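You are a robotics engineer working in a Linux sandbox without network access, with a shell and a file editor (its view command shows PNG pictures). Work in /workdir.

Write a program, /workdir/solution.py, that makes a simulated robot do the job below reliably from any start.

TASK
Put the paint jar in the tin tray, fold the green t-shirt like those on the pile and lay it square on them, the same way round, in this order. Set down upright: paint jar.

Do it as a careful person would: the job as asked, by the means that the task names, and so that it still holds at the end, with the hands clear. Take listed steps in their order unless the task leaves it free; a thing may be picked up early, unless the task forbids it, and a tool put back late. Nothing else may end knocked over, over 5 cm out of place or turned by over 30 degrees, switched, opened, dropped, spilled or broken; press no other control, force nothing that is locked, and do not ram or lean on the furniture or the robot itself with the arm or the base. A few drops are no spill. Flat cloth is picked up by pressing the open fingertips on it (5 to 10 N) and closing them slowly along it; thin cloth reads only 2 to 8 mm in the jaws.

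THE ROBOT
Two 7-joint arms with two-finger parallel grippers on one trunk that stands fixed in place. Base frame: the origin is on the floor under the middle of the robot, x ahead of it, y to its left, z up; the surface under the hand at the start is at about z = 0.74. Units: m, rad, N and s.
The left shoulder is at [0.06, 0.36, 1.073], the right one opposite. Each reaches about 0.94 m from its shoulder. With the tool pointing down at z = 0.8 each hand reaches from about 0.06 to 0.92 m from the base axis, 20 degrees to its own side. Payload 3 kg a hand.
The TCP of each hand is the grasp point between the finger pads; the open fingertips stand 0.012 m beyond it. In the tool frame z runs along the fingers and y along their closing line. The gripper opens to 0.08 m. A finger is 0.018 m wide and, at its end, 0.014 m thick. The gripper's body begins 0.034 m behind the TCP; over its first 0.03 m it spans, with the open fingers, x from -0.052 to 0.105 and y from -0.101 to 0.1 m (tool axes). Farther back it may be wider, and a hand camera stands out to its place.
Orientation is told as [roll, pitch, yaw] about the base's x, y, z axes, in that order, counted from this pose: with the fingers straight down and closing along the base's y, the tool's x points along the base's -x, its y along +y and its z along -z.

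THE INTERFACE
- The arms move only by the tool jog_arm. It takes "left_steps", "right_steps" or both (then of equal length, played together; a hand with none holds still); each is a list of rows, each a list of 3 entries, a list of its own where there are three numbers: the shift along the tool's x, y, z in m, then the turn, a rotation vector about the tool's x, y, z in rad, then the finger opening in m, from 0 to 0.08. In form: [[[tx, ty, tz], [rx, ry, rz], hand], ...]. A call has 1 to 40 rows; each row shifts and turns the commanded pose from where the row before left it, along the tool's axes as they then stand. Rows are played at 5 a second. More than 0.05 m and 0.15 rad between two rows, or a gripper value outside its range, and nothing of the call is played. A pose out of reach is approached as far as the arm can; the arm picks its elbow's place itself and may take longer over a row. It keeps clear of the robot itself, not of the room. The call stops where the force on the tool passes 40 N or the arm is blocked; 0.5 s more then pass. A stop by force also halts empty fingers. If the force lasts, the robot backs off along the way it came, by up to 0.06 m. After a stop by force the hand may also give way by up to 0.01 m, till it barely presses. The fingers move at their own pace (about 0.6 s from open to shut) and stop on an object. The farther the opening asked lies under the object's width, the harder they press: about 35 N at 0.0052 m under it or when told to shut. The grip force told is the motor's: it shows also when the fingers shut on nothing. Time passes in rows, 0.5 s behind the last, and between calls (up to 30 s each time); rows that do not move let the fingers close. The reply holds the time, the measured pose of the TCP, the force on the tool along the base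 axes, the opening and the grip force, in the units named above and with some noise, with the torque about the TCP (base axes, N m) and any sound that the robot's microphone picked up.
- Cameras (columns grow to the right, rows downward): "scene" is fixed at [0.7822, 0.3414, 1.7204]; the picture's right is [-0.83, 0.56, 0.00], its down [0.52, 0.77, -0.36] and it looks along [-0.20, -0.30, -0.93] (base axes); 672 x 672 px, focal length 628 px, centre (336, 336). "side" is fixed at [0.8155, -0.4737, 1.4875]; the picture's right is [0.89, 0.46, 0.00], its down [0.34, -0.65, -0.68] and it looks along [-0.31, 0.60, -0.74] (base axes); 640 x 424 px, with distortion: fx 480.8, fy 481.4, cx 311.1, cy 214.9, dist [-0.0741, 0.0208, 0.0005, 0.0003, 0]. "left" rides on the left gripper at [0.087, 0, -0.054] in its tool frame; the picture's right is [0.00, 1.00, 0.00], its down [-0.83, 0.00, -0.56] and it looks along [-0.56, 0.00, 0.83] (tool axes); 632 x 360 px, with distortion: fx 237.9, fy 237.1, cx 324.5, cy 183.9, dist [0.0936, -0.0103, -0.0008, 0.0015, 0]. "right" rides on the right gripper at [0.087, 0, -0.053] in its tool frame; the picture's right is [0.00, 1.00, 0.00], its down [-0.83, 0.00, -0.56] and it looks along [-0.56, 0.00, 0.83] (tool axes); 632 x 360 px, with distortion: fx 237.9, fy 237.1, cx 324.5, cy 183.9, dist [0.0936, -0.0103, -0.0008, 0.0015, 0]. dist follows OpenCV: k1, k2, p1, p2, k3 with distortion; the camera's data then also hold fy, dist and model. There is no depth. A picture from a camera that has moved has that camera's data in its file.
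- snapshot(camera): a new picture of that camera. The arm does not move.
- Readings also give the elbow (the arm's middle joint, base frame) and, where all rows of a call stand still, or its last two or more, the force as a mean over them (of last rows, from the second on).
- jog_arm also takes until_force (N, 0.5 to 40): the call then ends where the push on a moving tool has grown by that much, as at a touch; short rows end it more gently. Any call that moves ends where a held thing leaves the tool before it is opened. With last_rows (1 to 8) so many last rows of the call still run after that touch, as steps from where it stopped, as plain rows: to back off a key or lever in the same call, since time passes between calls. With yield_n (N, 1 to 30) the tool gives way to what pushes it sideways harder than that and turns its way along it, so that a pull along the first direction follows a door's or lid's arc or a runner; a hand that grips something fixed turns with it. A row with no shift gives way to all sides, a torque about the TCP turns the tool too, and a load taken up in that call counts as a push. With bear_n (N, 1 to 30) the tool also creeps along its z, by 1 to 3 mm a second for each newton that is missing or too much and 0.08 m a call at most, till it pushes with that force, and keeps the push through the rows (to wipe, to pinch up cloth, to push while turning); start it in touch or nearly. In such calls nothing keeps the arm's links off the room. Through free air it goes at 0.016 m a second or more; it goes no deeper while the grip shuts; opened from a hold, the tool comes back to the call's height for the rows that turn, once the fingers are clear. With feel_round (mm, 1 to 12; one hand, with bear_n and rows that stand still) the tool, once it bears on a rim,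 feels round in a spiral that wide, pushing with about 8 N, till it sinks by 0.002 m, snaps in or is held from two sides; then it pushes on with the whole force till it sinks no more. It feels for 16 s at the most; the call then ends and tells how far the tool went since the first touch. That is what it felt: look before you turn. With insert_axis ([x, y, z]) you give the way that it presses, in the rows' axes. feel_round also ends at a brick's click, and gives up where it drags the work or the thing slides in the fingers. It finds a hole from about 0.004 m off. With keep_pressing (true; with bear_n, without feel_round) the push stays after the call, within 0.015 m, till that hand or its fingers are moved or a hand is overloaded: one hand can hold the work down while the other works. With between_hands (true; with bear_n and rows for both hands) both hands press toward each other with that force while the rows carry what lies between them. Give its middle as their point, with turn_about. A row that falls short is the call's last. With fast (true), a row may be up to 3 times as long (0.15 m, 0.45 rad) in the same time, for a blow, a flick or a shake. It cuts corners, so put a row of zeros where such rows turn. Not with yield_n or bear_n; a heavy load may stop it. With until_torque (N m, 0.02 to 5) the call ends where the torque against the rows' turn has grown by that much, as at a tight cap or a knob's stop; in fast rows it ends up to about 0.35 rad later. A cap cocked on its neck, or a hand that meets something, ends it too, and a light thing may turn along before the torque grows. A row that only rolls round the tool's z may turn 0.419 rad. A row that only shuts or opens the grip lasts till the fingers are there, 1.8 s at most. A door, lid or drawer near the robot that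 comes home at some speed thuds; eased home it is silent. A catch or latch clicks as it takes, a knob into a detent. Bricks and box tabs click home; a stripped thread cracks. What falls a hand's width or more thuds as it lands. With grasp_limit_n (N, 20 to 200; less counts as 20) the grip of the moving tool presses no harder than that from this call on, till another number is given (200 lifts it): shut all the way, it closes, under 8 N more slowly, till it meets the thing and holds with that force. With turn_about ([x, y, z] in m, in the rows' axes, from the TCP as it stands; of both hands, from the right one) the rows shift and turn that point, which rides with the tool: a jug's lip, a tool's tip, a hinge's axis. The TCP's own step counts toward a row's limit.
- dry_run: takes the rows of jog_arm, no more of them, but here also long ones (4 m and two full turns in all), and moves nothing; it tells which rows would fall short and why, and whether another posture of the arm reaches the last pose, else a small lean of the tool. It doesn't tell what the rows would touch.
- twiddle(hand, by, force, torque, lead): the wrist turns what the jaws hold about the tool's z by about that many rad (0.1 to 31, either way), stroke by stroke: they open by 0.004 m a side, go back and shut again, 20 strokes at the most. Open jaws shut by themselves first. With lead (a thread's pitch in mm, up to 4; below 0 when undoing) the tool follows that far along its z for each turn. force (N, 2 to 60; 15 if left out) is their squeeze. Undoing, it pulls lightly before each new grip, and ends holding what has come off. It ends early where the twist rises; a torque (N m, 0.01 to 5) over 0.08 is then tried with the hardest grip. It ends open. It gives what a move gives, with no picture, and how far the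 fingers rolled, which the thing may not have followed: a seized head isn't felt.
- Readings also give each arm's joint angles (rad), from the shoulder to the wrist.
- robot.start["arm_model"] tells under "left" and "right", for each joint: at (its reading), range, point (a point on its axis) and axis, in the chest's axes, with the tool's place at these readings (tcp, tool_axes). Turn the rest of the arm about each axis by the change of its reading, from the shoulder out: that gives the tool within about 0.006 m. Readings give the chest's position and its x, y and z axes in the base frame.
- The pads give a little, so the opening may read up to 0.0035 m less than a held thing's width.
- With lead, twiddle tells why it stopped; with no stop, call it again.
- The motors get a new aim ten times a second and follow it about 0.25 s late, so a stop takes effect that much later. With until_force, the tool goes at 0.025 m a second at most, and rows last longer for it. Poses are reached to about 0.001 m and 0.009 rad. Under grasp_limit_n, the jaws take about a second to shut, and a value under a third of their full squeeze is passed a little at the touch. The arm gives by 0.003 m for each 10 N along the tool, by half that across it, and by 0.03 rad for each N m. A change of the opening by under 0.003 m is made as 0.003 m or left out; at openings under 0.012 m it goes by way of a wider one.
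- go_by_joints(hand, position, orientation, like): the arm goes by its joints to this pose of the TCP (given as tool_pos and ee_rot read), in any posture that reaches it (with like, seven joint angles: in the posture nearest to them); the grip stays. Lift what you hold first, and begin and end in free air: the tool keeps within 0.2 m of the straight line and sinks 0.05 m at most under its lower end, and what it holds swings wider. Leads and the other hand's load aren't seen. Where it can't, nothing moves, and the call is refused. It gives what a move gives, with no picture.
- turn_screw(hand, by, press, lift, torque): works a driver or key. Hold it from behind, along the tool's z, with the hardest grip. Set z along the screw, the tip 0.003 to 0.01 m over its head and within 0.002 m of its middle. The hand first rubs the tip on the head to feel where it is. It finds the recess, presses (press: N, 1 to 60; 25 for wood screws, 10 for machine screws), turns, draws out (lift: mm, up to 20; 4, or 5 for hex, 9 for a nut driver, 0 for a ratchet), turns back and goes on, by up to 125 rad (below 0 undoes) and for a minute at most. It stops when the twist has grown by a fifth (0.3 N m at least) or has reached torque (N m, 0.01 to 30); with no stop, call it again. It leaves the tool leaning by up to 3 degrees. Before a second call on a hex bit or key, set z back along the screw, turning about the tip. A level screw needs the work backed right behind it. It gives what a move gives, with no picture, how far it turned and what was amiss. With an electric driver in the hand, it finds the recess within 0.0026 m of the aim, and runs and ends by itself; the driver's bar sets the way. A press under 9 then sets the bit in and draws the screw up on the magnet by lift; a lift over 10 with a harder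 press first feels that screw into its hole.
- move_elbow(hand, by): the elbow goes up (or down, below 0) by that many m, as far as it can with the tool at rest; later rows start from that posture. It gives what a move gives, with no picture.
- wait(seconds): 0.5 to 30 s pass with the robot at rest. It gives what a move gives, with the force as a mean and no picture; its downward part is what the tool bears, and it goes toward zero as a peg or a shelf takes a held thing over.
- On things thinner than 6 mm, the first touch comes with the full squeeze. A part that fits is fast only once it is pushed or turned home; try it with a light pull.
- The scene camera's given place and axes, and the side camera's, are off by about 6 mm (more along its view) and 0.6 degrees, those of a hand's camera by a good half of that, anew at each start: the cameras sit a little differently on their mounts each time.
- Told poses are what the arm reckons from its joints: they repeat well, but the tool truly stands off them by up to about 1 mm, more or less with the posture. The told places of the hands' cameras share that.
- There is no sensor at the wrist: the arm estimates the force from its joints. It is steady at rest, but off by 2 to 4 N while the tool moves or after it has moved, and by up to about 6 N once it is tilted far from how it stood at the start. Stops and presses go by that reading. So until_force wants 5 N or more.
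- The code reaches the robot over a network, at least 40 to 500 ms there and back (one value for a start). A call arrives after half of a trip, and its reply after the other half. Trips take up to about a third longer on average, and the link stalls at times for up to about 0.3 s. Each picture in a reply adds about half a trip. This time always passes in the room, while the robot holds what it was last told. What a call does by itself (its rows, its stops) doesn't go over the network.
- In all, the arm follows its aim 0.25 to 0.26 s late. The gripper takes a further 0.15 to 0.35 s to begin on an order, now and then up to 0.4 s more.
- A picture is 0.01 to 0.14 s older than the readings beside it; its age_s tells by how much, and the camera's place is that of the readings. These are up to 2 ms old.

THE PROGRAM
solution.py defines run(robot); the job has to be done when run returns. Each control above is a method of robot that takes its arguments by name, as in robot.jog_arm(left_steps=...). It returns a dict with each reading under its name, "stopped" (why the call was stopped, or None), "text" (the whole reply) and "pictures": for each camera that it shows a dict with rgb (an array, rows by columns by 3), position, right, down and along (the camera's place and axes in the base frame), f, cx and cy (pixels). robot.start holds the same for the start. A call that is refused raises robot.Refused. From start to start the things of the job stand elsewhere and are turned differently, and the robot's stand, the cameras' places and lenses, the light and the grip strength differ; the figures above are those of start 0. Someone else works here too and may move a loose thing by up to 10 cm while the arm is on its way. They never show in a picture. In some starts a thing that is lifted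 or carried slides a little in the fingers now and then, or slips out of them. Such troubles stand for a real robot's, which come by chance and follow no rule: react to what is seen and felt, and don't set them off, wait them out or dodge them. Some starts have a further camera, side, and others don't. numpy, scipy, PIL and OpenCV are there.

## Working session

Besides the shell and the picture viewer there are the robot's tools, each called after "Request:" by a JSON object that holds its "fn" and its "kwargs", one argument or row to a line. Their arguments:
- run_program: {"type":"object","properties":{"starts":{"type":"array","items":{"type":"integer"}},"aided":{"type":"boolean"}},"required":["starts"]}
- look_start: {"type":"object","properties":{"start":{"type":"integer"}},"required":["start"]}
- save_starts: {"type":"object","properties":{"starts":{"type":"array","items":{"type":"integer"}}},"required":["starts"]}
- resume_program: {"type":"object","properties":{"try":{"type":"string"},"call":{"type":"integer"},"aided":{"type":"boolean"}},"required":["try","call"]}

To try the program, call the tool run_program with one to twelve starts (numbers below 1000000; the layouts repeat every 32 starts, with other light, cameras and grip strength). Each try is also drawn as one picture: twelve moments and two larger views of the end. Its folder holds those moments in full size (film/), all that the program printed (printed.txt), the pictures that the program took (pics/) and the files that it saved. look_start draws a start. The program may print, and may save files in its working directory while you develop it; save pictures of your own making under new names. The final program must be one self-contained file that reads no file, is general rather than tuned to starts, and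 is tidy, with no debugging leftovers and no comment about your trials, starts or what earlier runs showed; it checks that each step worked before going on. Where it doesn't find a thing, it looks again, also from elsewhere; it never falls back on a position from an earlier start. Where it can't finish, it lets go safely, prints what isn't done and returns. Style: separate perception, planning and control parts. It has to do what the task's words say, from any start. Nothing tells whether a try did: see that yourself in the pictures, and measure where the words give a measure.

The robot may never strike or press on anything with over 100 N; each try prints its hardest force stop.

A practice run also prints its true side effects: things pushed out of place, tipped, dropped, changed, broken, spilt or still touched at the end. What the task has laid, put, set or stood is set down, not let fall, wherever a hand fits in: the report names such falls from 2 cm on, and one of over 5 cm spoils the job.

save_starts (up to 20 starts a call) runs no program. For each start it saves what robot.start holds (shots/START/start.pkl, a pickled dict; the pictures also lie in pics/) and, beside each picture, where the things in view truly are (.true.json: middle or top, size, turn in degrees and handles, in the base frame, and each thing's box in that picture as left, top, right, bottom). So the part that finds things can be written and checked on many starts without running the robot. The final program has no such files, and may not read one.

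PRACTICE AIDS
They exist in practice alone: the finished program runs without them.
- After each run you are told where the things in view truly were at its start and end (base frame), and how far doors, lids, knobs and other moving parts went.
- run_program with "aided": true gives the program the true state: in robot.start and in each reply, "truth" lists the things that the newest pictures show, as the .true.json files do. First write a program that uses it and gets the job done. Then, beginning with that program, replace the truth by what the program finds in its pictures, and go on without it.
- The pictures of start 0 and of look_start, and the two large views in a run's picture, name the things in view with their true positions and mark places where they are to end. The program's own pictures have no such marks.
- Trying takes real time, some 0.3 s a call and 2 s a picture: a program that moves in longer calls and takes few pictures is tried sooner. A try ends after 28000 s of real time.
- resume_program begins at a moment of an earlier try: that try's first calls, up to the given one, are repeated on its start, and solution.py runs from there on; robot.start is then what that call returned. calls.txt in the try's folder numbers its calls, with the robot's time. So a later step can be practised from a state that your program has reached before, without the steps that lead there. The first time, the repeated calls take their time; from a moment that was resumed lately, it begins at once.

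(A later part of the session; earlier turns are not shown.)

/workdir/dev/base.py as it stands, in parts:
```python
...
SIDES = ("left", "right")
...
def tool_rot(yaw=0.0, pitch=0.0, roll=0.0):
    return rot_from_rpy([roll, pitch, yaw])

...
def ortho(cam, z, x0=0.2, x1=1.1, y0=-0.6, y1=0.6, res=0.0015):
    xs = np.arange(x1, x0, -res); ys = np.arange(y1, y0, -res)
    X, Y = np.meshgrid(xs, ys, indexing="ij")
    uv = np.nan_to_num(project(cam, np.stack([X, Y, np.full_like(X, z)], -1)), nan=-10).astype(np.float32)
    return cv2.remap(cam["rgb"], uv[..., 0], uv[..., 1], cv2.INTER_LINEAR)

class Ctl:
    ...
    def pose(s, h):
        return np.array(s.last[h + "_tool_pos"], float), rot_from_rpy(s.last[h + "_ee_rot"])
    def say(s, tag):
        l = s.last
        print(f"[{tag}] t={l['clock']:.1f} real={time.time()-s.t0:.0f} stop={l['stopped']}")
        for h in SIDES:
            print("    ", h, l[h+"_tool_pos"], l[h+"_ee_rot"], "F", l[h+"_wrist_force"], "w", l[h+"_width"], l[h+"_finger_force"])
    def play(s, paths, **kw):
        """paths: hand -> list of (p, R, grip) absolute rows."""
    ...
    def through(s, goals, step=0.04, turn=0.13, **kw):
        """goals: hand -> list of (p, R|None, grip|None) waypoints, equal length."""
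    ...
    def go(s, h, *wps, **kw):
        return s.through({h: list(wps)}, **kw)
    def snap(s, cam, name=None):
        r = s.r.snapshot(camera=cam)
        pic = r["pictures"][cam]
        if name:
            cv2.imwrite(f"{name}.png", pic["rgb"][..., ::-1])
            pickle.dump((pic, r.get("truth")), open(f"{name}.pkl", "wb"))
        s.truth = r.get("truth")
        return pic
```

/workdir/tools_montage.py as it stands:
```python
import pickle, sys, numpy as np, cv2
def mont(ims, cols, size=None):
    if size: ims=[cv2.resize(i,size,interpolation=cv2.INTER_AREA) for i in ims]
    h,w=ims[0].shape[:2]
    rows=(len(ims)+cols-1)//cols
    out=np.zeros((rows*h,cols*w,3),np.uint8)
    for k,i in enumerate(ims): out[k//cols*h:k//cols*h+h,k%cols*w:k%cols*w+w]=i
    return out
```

View /workdir/tmp/a.png

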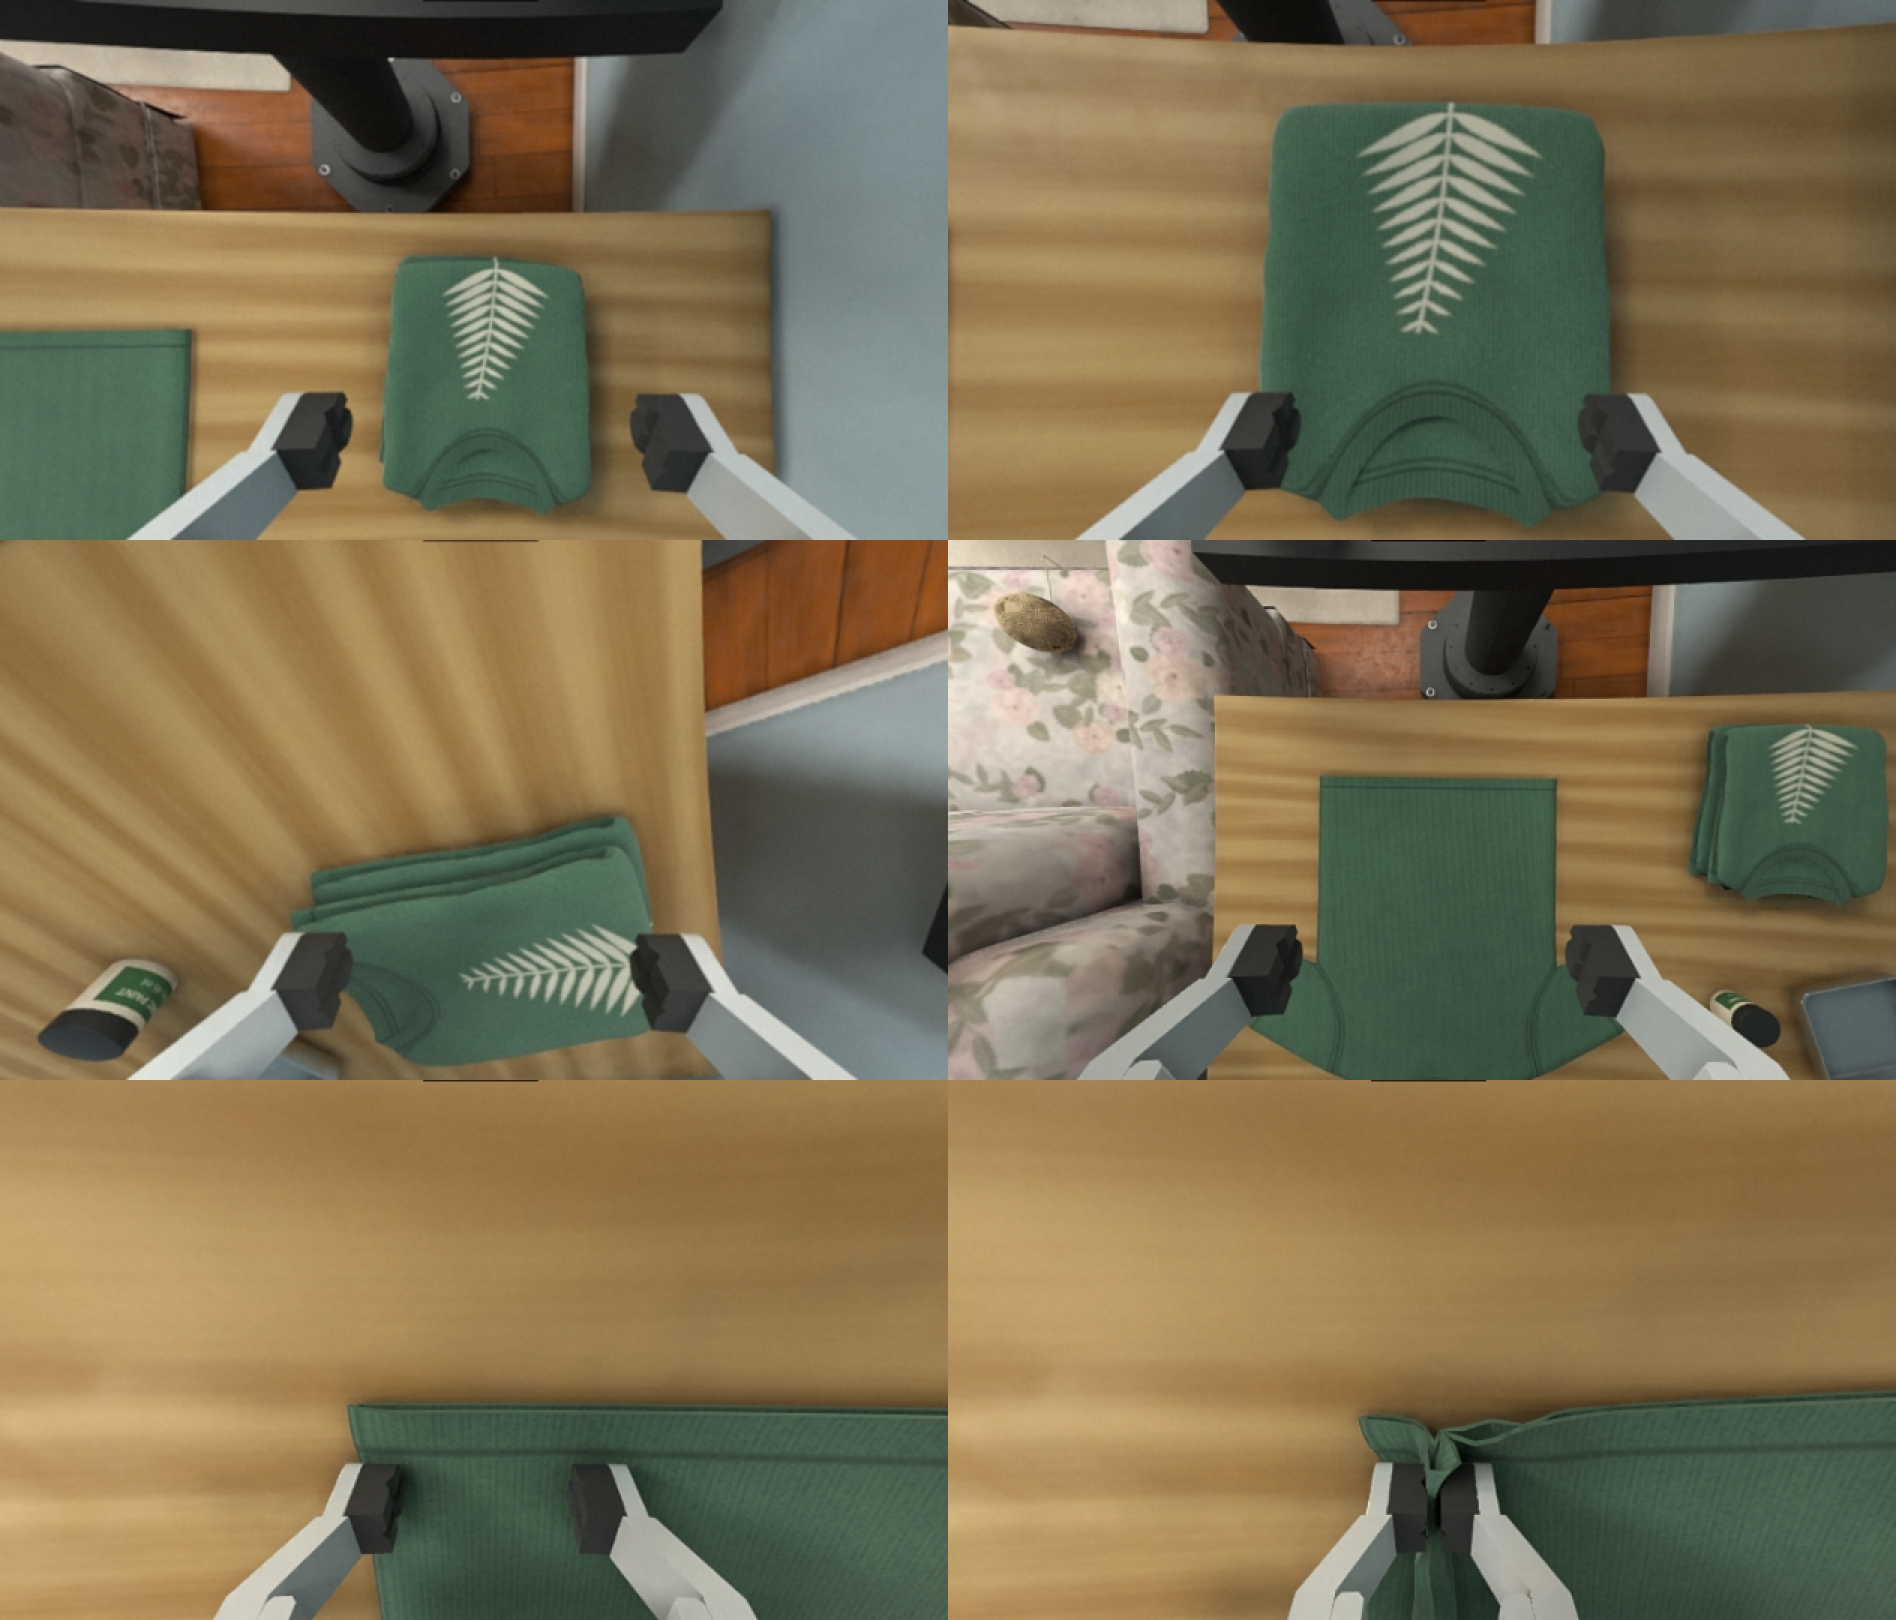

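View /workdir/tmp/b.png

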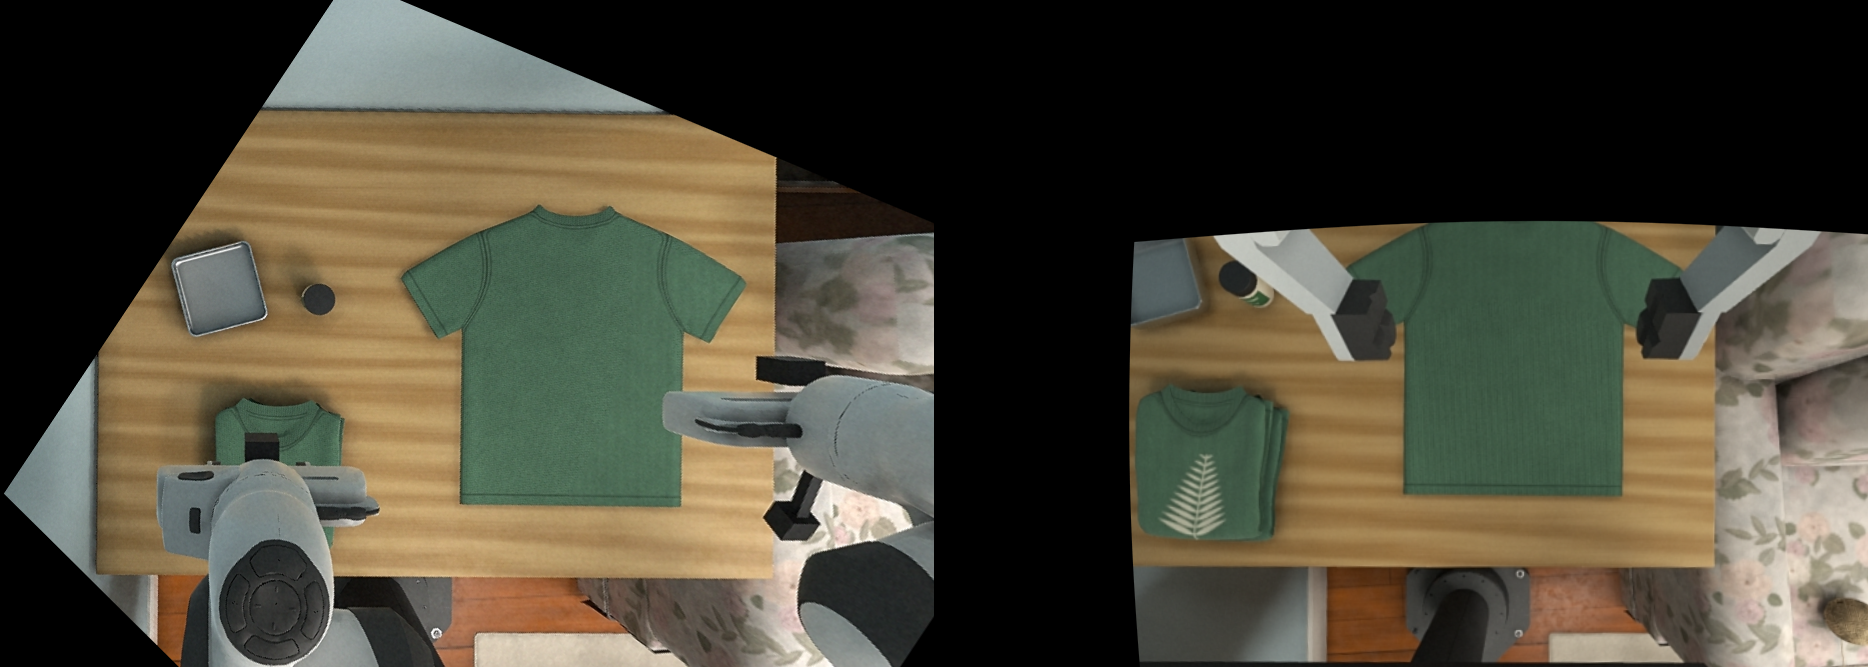

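```bash
cd /workdir; python3 - <<'E'
import cv2, pickle, numpy as np, sys, json
sys.path.insert(0,'dev')
from base import *
from tools_montage import mont
ims=[]
for s in range(32):
    d=pickle.load(open(f'shots/{s}/start.pkl','rb'))
    o=ortho(d['pictures']['scene'],0.742,x0=0.15,x1=1.15,y0=-0.6,y1=0.75,res=0.004)
    for c in ['side','left','right']:
        o2=ortho(d['pictures'][c],0.742,x0=0.15,x1=1.15,y0=-0.6,y1=0.75,res=0.004)
        m=o.sum(-1)==0; o[m]=o2[m]
    o=np.ascontiguousarray(o[...,::-1])
    for y in (-0.5,-0.4,0,0.5,0.6): cv2.line(o,(int((0.75-y)/0.004),0),(int((0.75-y)/0.004),250),(0,0,255),1)
    for x in (0.3,0.4,1.0): cv2.line(o,(0,int((1.15-x)/0.004)),(400,int((1.15-x)/0.004)),(255,0,0),1)
    cv2.putText(o,str(s),(5,20),0,0.7,(0,255,255),2)
    ims.append(o)
cv2.imwrite('tmp/a.png',mont(ims,6))
d='runs/003_start0/'
a=cv2.imread(d+'f_side.png'); b=cv2.imread(d+'e_scene.png')[100:524,50:450]; c=cv2.imread(d+'f_scene.png')[100:524,50:450]
cv2.imwrite('tmp/b.png',np.hstack([a,b,c]))
E
```

```text
(no output)
```

View /workdir/tmp/a.png

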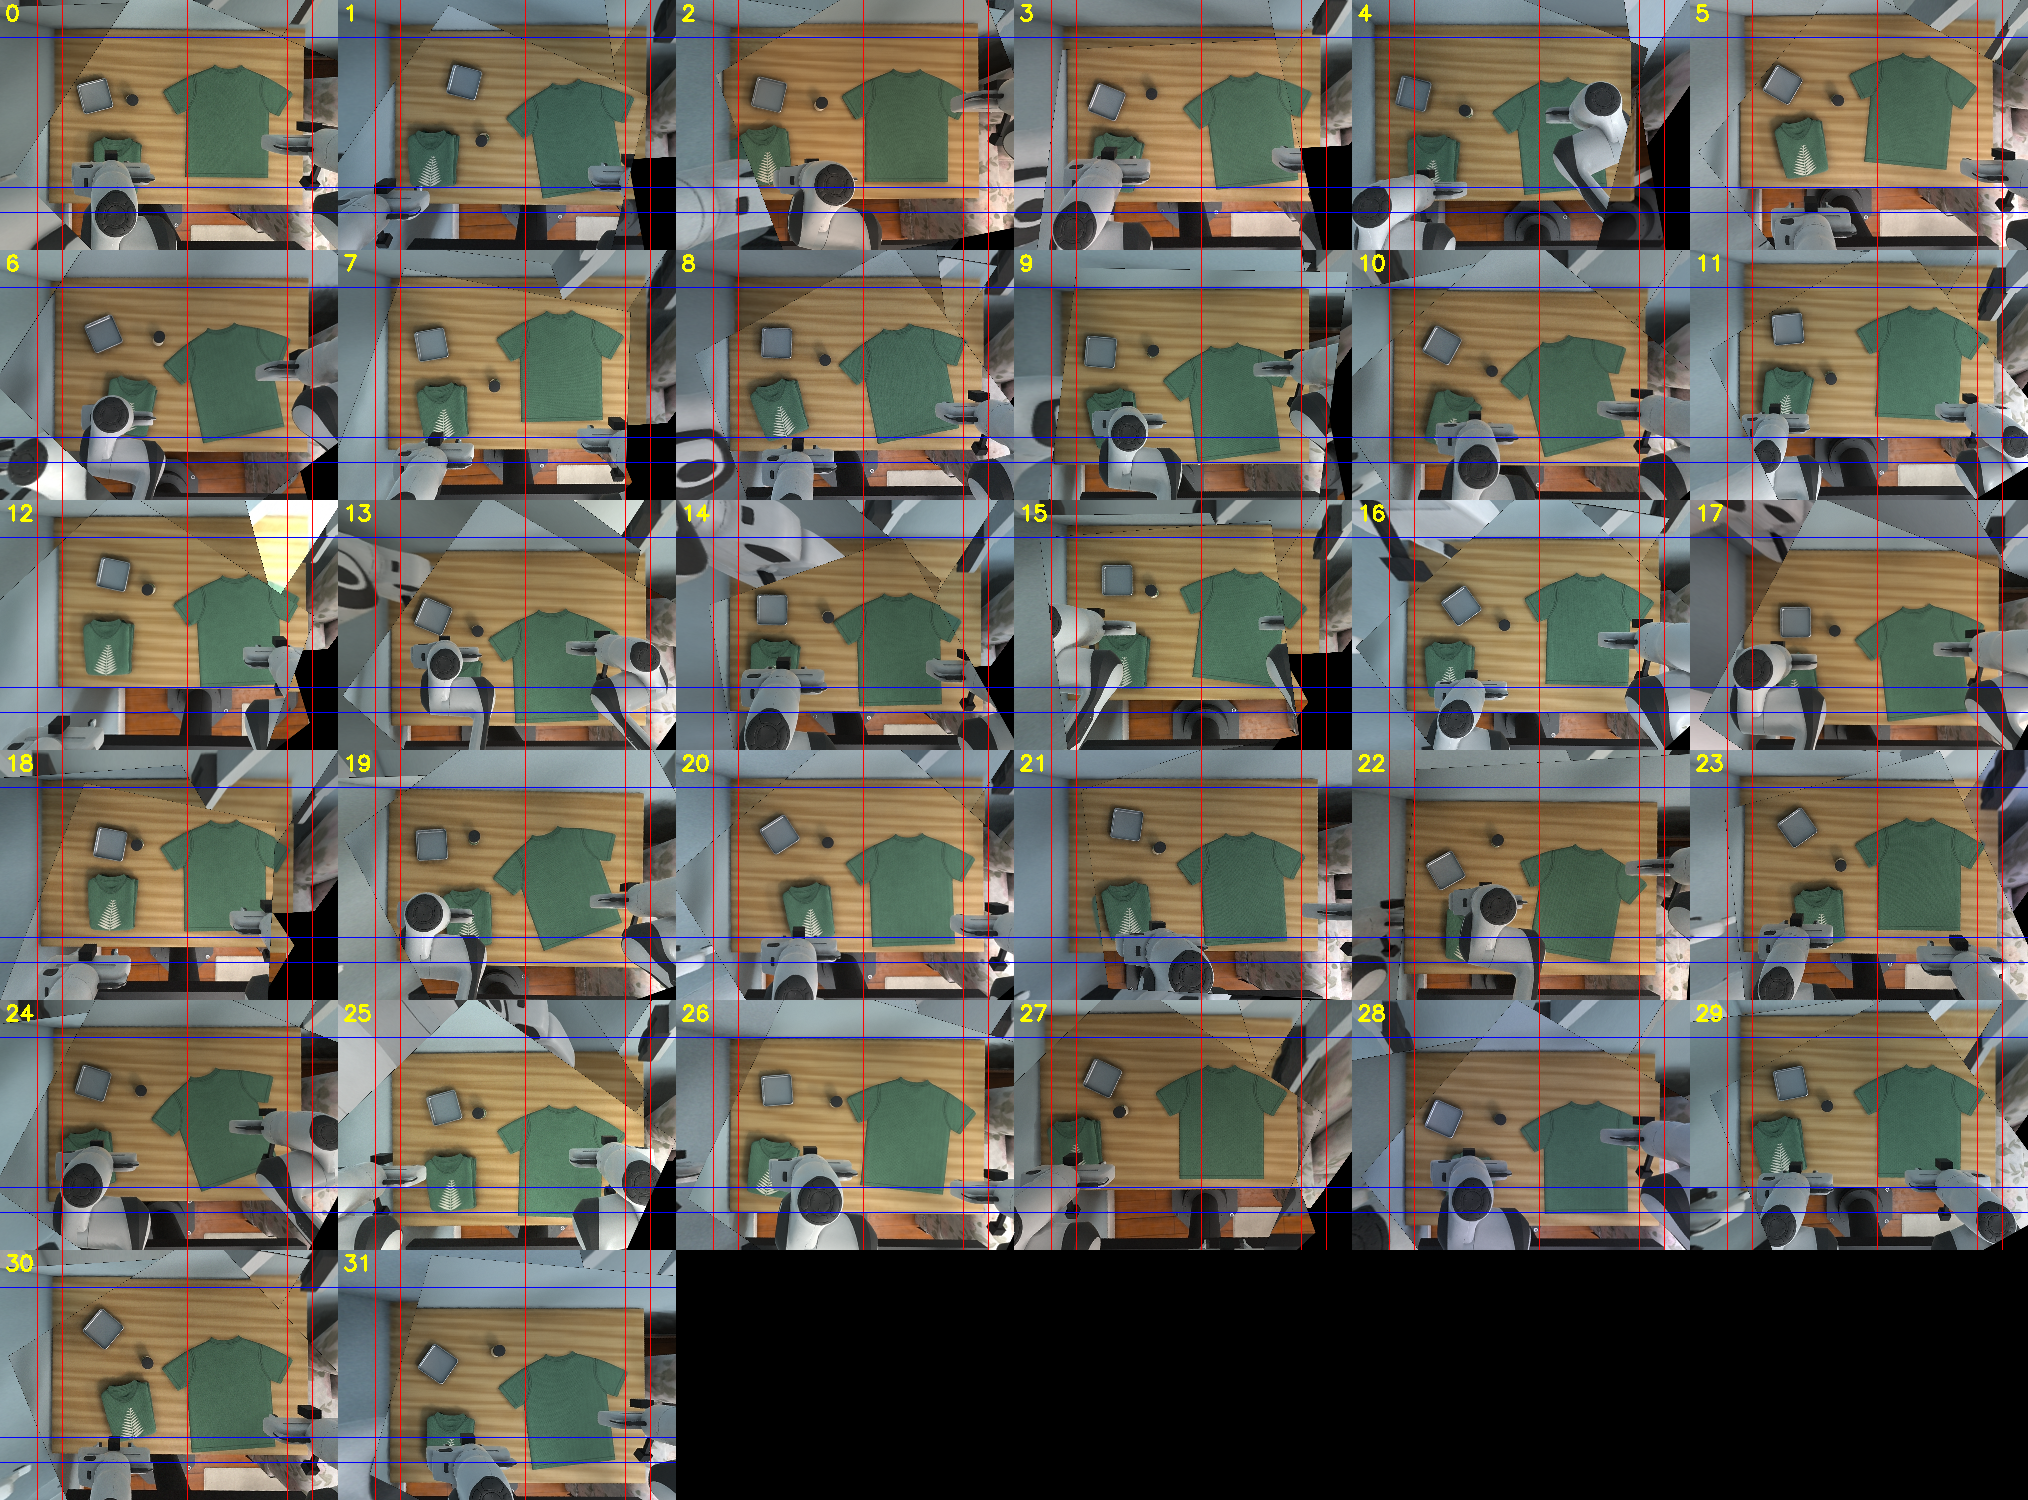

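View /workdir/tmp/b.png

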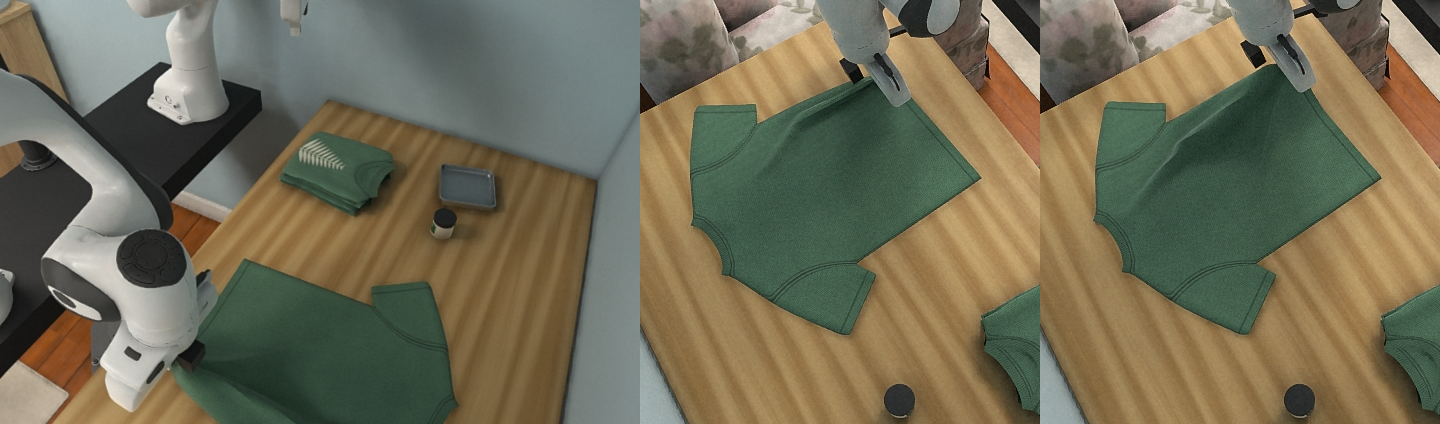

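```bash
cd /workdir; cat > dev/cloth.py <<'E'

ZT = 0.752
def unit(a): return np.array([np.cos(a), np.sin(a), 0.0])
UP = np.array([0, 0, 1.0])

class Frame:
    def __init__(s, o, yaw):
        s.o = np.array([o[0], o[1], 0.0]); s.yaw = yaw; s.u = unit(yaw); s.v = unit(yaw + np.pi / 2)
    def at(s, u, v, z=0.0):
        return s.o + u * s.u + v * s.v + z * UP

def truth_frame(truth):
    t = [t for t in truth if t["name"] == "green t-shirt"][0]
    c = np.array(t["own_corners"])
    o = (c[0] + c[1]) / 2; d = (c[2] + c[3]) / 2 - o
    return Frame(o, np.arctan2(d[1], d[0]))

def show(c, tag):
    t = [t for t in (c.truth or []) if t["name"] == "green t-shirt"]
    if t: print(tag, {k: t[0][k] for k in t[0] if k not in ("name", "box")})

def press(c, hands, n=7, rows=2):
    c.play({h: [(*c.pose(h), c.grip[h])] * rows for h in hands}, bear_n=n)

def close(c, shifts, n=7, rows=6):
    paths = {}
    for h, sh in shifts.items():
        p, R = c.pose(h); w = c.grip[h]
        paths[h] = [(p + sh * t, R, w * (1 - t)) for t in np.linspace(0, 1, rows + 1)[1:]]
        paths[h] += [paths[h][-1]]
    c.play(paths, bear_n=n)

def arc(p0, p1, h, n):
    out = []
    for a in np.linspace(0, np.pi, n + 1)[1:]:
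        t = (1 - np.cos(a)) / 2
        out.append(p0 + t * (p1 - p0) + UP * h * np.sin(a))
    return out
E
cat > dev/e2.py <<'E'

def fold1(c, h, F, u, v_edge, sgn, R, tag, depth=0.028, vf=0.095):
    inward = -sgn * F.v
    w = depth + 0.004
    p = F.at(u, sgn * (v_edge - depth + w / 2), ZT + 0.006)
    c.go(h, (p + 0.05 * UP, R, w), (p,))
    press(c, [h]); c.say(tag + " press")
    close(c, {h: inward * w / 2}); c.say(tag + " close")
    c.snap(h, tag + "_1")
    p0, _ = c.pose(h)
    r = v_edge - depth - vf
    p1 = p0 + inward * (2 * r + 0.012); p1[2] = ZT + 0.012
    pts = arc(p0, p1, 0.75 * r + 0.01, 12)
    c.play({h: [(q, R, 0.0) for q in pts]}); c.say(tag + " arc")
    c.snap(h, tag + "_2")
    c.play({h: [(p1 + inward * 0.015 * t, R, 0.03) for t in (0.1, 0.3, 0.6, 1.0)] + [(p1 + inward * 0.02 + UP * z, R, 0.03) for z in (0.01, 0.03, 0.06)]})
    c.snap(h, tag + "_3"); show(c, tag)

def run(robot):
    c = Ctl(robot)
    F = truth_frame(robot.start["truth"])
    R = tool_rot(F.yaw)
    fold1(c, "right", F, 0.335, 0.247, -1, R, "a")
    c.snap("scene", "a_scene")
    fold1(c, "right", F, 0.025, 0.1665, -1, R, "b")
    c.go("right", ([0.6, -0.17, 1.1], tool_rot(0, 0.3), 0.08)); c.snap("right", "b_top"); c.snap("scene", "b_scene"); show(c, "b")
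    # two hands
    depth = 0.028; w = depth + 0.004; inward = -F.v; vf = 0.095
    Rr = tool_rot(F.yaw, -0.3); Rl = tool_rot(F.yaw)
    pr = F.at(0.335, 0.247 - depth + w / 2, ZT + 0.006); pl = F.at(0.025, 0.1665 - depth + w / 2, ZT + 0.006)
    c.go("right", (pr + 0.05 * UP, Rr, w)); c.say("r above")
    c.go("left", (pl + 0.05 * UP, Rl, w)); c.say("l above")
    c.through({"right": [(pr,)], "left": [(pl,)]})
    press(c, SIDES); c.say("press")
    close(c, {h: inward * w / 2 for h in SIDES}); c.say("close"); print(c.last["text"])
    c.snap("side", "c_side1")
    paths = {}; ends = {}
    for h, ve, Rh in (("right", 0.247, Rr), ("left", 0.1665, Rl)):
        p0, _ = c.pose(h); r = ve - depth - vf
        p1 = p0 + inward * (2 * r + 0.012); p1[2] = ZT + 0.012
        paths[h] = [(q, Rh, 0.0) for q in arc(p0, p1, 0.75 * r + 0.01, 14)]
        ends[h] = [(p1 + inward * 0.015 * t, Rh, 0.03) for t in (0.1, 0.3, 0.6, 1.0)] + [(p1 + inward * 0.02 + UP * z, Rh, 0.03) for z in (0.01, 0.03, 0.06)]
    c.play(paths); c.say("arc"); print(c.last["text"])
    c.snap("side", "c_side2"); c.snap("left", "c_left2"); c.snap("right", "c_right2")
    c.play(ends)
    c.go("left", ([0.55, 0.3, 1.0],))
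    c.go("right", ([0.6, -0.17, 1.1], tool_rot(0, 0.3), 0.08)); c.snap("right", "c_top"); c.snap("scene", "c_scene"); c.snap("side", "c_side3"); show(c, "c")
E
cat dev/base.py dev/cloth.py dev/e2.py > solution.py
```

```text
(no output)
```

Request:
{"fn": "run_program", "kwargs": {
  "starts": [0],
  "aided": true
}}

```text
start 0: the program ran to its end; ended at 44 s after 36 calls; force stops 1, the hardest at 40 N; side effects: none; picture: runs/004_start0/film.png
truly, at the start (base frame, m): paint jar middle [0.762, 0.219, 0.764], turned -107.0 degrees; tin tray top [0.775, 0.363, 0.744], turned -75.0 degrees; green t-shirt middle [0.687, -0.167, 0.742], its own corners (two of the hem, then the upper outer ends) [[0.455, -0.332, 0.742], [0.456, 0.001, 0.742], [0.803, 0.085, 0.743], [0.801, -0.42, 0.743]], the middle of its top edge [0.89, -0.168, 0.742], 100% lying open; folded green t-shirt middle [0.506, 0.278, 0.771], turned -92.0 degrees; folded green t-shirt middle [0.504, 0.267, 0.75], turned -94.0 degrees; tin tray middle [0.775, 0.363, 0.75], turned -75.0 degrees
truly, at the end (base frame, m): paint jar middle [0.762, 0.219, 0.764], turned -107.0 degrees; tin tray top [0.775, 0.363, 0.744], turned -75.0 degrees; green t-shirt middle [0.688, -0.135, 0.744], its own corners (two of the hem, then the upper outer ends) [[0.459, -0.195, 0.759], [0.459, -0.001, 0.742], [0.805, 0.081, 0.742], [0.785, -0.125, 0.768]], the middle of its top edge [0.889, -0.173, 0.742], 78% lying open; folded green t-shirt middle [0.506, 0.278, 0.771], turned -92.0 degrees; folded green t-shirt middle [0.504, 0.267, 0.75], turned -94.0 degrees; tin tray middle [0.775, 0.363, 0.75], turned -75.0 degrees
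=32.9 real=121 stop=None
     left [0.5492, 0.1837, 0.9392] [0.0, 0.002, -0.005] F [-1.8, 1.6, 1.6] w 0.0 26.9
     right [0.7978, 0.0512, 0.7823] [0.005, -0.298, -0.003] F [0.0, 1.2, -1.3] w 0.0 26.4
clock: 32.9
left_tool_pos: [0.5492, 0.1837, 0.9392]
left_ee_rot: [0.0, 0.002, -0.005]
left_wrist_force: [-1.8, 1.6, 1.6]
left_moment: [-0.12, -0.34, 0.03]
left_width: 0.0
left_finger_force: 26.9
left_joint angles: [0.194, 0.108, 0.154, 2.309, -0.024, 0.73, 0.36]
left_elbow: [0.17, 0.3261, 1.3779]
right_tool_pos: [0.7978, 0.0512, 0.7823]
right_ee_rot: [0.005, -0.298, -0.003]
right_wrist_force: [0.0, 1.2, -1.3]
right_moment: [-0.23, -0.37, -0.18]
right_width: 0.0
right_finger_force: 26.4
right_joint angles: [0.55, 1.367, -0.047, 0.668, -0.138, 0.853, 0.627]
right_elbow: [0.3398, -0.193, 1.057]
left joints allow a turn about the tool's z of: [2.269, 0.0]
right joints allow a turn about the tool's z of: [1.047, -4.363]
chest position: [-0.0001, -0.0, 1.073]
chest axes: [[1.0, 0.0, 0.0001], [0.0, 1.0, 0.0], [-0.0001, 0.0, 1.0]]
stops so far: 1, the hardest at 40 N
[arc] t=36.5 real=127 stop=None
     left [0.5491, 0.0843, 0.7639] [0.002, 0.002, -0.005] F [-2.0, 1.1, 0.6] w 0.0 26.8
     right [0.7955, -0.2084, 0.7646] [-0.004, -0.3, -0.009] F [-1.0, 0.6, -1.3] w 0.0 25.7
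clock: 36.5
left_tool_pos: [0.5491, 0.0843, 0.7639]
left_ee_rot: [0.002, 0.002, -0.005]
left_wrist_force: [-2.0, 1.1, 0.6]
left_moment: [-0.08, -0.24, -0.03]
left_width: 0.0
left_finger_force: 26.8
left_joint angles: [0.374, 0.595, 0.124, 2.138, -0.171, 0.421, 0.628]
left_elbow: [0.2842, 0.2609, 1.2892]
right_tool_pos: [0.7955, -0.2084, 0.7646]
right_ee_rot: [-0.004, -0.3, -0.009]
right_wrist_force: [-1.0, 0.6, -1.3]
right_moment: [-0.17, -0.33, -0.1]
right_width: 0.0
right_finger_force: 25.7
right_joint angles: [0.232, 0.953, -0.031, 1.522, -0.117, 0.377, 0.33]
right_elbow: [0.3582, -0.292, 1.1888]
left joints allow a turn about the tool's z of: [4.887, -2.269]
right joints allow a turn about the tool's z of: [2.269, -4.538]
chest position: [0.0001, -0.0001, 1.073]
chest axes: [[1.0, -0.0001, -0.0001], [0.0001, 1.0, 0.0], [0.0001, 0.0, 1.0]]
stops so far: 1, the hardest at 40 N
c {'centre': [0.688, -0.135, 0.744], 'corners': [[0.884, -0.253, 0.748], [0.805, 0.081, 0.742], [0.459, -0.001, 0.742], [0.458, -0.253, 0.753]], 'top_z': 0.768, 'own_corners': [[0.459, -0.195, 0.759], [0.459, -0.001, 0.742], [0.805, 0.081, 0.742], [0.785, -0.125, 0.768]], 'lies_open': 0.78, 'neck': [0.889, -0.173, 0.742]}
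```

```bash
cd /workdir; cat > v.py <<'E'
import sys, cv2, pickle, numpy as np
sys.path.insert(0,'dev')
from base import ortho
from tools_montage import mont
# usage: v.py rundir cols name[:o] ...
d=sys.argv[1].rstrip('/')+'/'; cols=int(sys.argv[2]); ims=[]
W,H=632,424
for n in sys.argv[3:]:
    parts=n.split(':')
    if len(parts)>1:
        p,_=pickle.load(open(d+parts[0]+'.pkl','rb'))
        a=[float(x) for x in parts[1].split(',')] if parts[1] not in('o','') else [0.65,-0.15,0.75,0.0013]
        cx,cy,z,res=a
        im=np.ascontiguousarray(ortho(p,z,cx-H/2*res,cx+H/2*res,cy-W/2*res,cy+W/2*res,res)[:H,:W,::-1])
    else:
        im=cv2.imread(d+n+'.png')
    s=min(W/im.shape[1],H/im.shape[0]); im=cv2.resize(im,None,fx=s,fy=s,interpolation=cv2.INTER_AREA)
    o=np.zeros((H,W,3),np.uint8); o[:im.shape[0],:im.shape[1]]=im[:H,:W]
    cv2.putText(o,parts[0],(5,20),0,0.6,(0,255,255),2); ims.append(o)
cv2.imwrite('tmp/a.png',mont(ims,cols))
E
grep -v "^left_\|^right_\|^chest\|joints allow\|^clock" runs/004_start0/printed.txt | cut -c1-250 | head -48; cat runs/004_start0/calls.txt | tr '\n' ';'; python3 v.py runs/004_start0 3 a_1 a_2 a_3 a_scene:o b_1 b_2 b_3 b_top:o c_side3
```

```text
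[a press] t=4.7 real=13 stop=None
     left [0.5865, 0.3142, 1.0306] [0.0, 0.0, 0.002] F [-0.5, -1.5, 0.4] w 0.08 0.1
     right [0.79, -0.4022, 0.7555] [-0.002, 0.002, -0.005] F [1.4, -0.2, 1.0] w 0.0315 0.0
[a close] t=6.6 real=29 stop=None
     left [0.5863, 0.3143, 1.0307] [0.0, 0.0, 0.002] F [-0.5, -1.5, 0.5] w 0.08 0.0
     right [0.7906, -0.3866, 0.7545] [0.0, -0.005, -0.003] F [1.4, -0.2, 6.0] w 0.0029 7.1
[a arc] t=9.7 real=58 stop=None
     left [0.5862, 0.3143, 1.0307] [0.0, 0.0, 0.002] F [-0.9, -1.5, -0.7] w 0.08 0.2
     right [0.7921, -0.126, 0.7612] [-0.002, 0.005, -0.005] F [0.6, 0.2, 1.7] w 0.0025 6.7
a {'centre': [0.688, -0.133, 0.744], 'corners': [[0.89, -0.244, 0.744], [0.805, 0.081, 0.742], [0.459, -0.001, 0.742], [0.458, -0.251, 0.742]], 'top_z': 0.767, 'own_corners': [[0.458, -0.189, 0.759], [0.459, -0.001, 0.742], [0.805, 0.081, 0.742], [0.
[b press] t=15.8 real=85 stop=None
     left [0.5862, 0.3144, 1.0308] [0.0, 0.0, 0.0] F [-0.2, -0.5, 1.0] w 0.08 0.1
     right [0.4794, -0.3188, 0.753] [0.001, 0.0, -0.007] F [1.3, 0.9, 0.5] w 0.0325 0.1
[b close] t=17.1 real=86 stop=stopped in row 4 (right hand): the force on the tool passed its limit at 40 N (the readings are from after the stop); the commanded pose is now the measured one
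     left [0.5863, 0.3146, 1.0307] [0.0, 0.0, 0.002] F [0.3, 0.1, 1.9] w 0.08 0.0
     right [0.4801, -0.3137, 0.7521] [0.0, -0.002, -0.009] F [0.6, 1.5, 1.4] w 0.0108 0.0
[b arc] t=20.2 real=93 stop=None
     left [0.5862, 0.3145, 1.0308] [0.0, 0.0, 0.002] F [-0.2, 0.8, 1.3] w 0.08 0.2
     right [0.4805, -0.2151, 0.7641] [-0.002, 0.0, -0.01] F [1.1, 1.6, -0.2] w 0.0 27.3
b {'centre': [0.688, -0.133, 0.744], 'corners': [[0.89, -0.244, 0.744], [0.805, 0.081, 0.742], [0.459, -0.001, 0.742], [0.458, -0.251, 0.742]], 'top_z': 0.767, 'own_corners': [[0.459, -0.19, 0.759], [0.459, -0.001, 0.742], [0.805, 0.081, 0.742], [0.7
b {'centre': [0.688, -0.133, 0.744], 'corners': [[0.89, -0.244, 0.744], [0.805, 0.081, 0.742], [0.459, -0.001, 0.742], [0.458, -0.251, 0.742]], 'top_z': 0.767, 'own_corners': [[0.459, -0.19, 0.759], [0.459, -0.001, 0.742], [0.805, 0.081, 0.742], [0.7
[r above] t=27.9 real=114 stop=None
     left [0.5863, 0.3145, 1.0307] [0.0, 0.0, 0.002] F [-1.2, -0.3, 1.6] w 0.08 0.0
     right [0.7916, 0.0676, 0.808] [0.003, -0.297, -0.004] F [1.2, 1.0, -0.9] w 0.0319 0.0
[l above] t=29.2 real=116 stop=None
     left [0.5489, 0.1996, 0.9517] [0.002, 0.002, 0.004] F [0.5, 0.6, 2.0] w 0.032 0.0
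     right [0.7914, 0.0676, 0.808] [0.005, -0.298, -0.003] F [0.5, 1.5, -0.9] w 0.0319 0.1
[press] t=30.9 real=119 stop=None
     left [0.549, 0.2005, 0.9498] [0.0, 0.002, 0.004] F [-0.5, -1.3, 1.4] w 0.032 0.0
     right [0.7932, 0.0678, 0.7964] [0.005, -0.298, -0.003] F [0.1, 0.5, 0.2] w 0.0319 0.1
[close] t=32.9 real=121 stop=None
     left [0.5492, 0.1837, 0.9392] [0.0, 0.002, -0.005] F [-1.8, 1.6, 1.6] w 0.0 26.9
     right [0.7978, 0.0512, 0.7823] [0.005, -0.298, -0.003] F [0.0, 1.2, -1.3] w 0.0 26.4
stops so far: 1, the hardest at 40 N
[arc] t=36.5 real=127 stop=None
     left [0.5491, 0.0843, 0.7639] [0.002, 0.002, -0.005] F [-2.0, 1.1, 0.6] w 0.0 26.8
     right [0.7955, -0.2084, 0.7646] [-0.004, -0.3, -0.009] F [-1.0, 0.6, -1.3] w 0.0 25.7
stops so far: 1, the hardest at 40 N
c {'centre': [0.688, -0.135, 0.744], 'corners': [[0.884, -0.253, 0.748], [0.805, 0.081, 0.742], [0.459, -0.001, 0.742], [0.458, -0.253, 0.753]], 'top_z': 0.768, 'own_corners': [[0.459, -0.195, 0.759], [0.459, -0.001, 0.742], [0.805, 0.081, 0.742], [0
1 3.0 s jog_arm;2 4.7 s jog_arm;3 6.6 s jog_arm;4 6.7 s snapshot;5 9.7 s jog_arm;6 9.7 s snapshot;7 11.7 s jog_arm;8 11.8 s snapshot;9 11.9 s snapshot;10 14.9 s jog_arm;11 15.8 s jog_arm;12 17.1 s jog_arm;13 17.2 s snapshot;14 20.2 s jog_arm;15 20.3 s snapshot;16 22.3 s jog_arm;17 22.3 s snapshot;18 24.7 s jog_arm;19 24.7 s snapshot;20 24.8 s snapshot;21 27.9 s jog_arm;22 29.2 s jog_arm;23 30.0 s jog_arm;24 30.9 s jog_arm;25 32.9 s jog_arm;26 32.9 s snapshot;27 36.5 s jog_arm;28 36.5 s snapshot;29 36.6 s snapshot;30 36.7 s snapshot;31 38.8 s jog_arm;32 41.0 s jog_arm;33 43.4 s jog_arm;34 43.4 s snapshot;35 43.5 s snapshot;36 43.6 s snapshot;
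```

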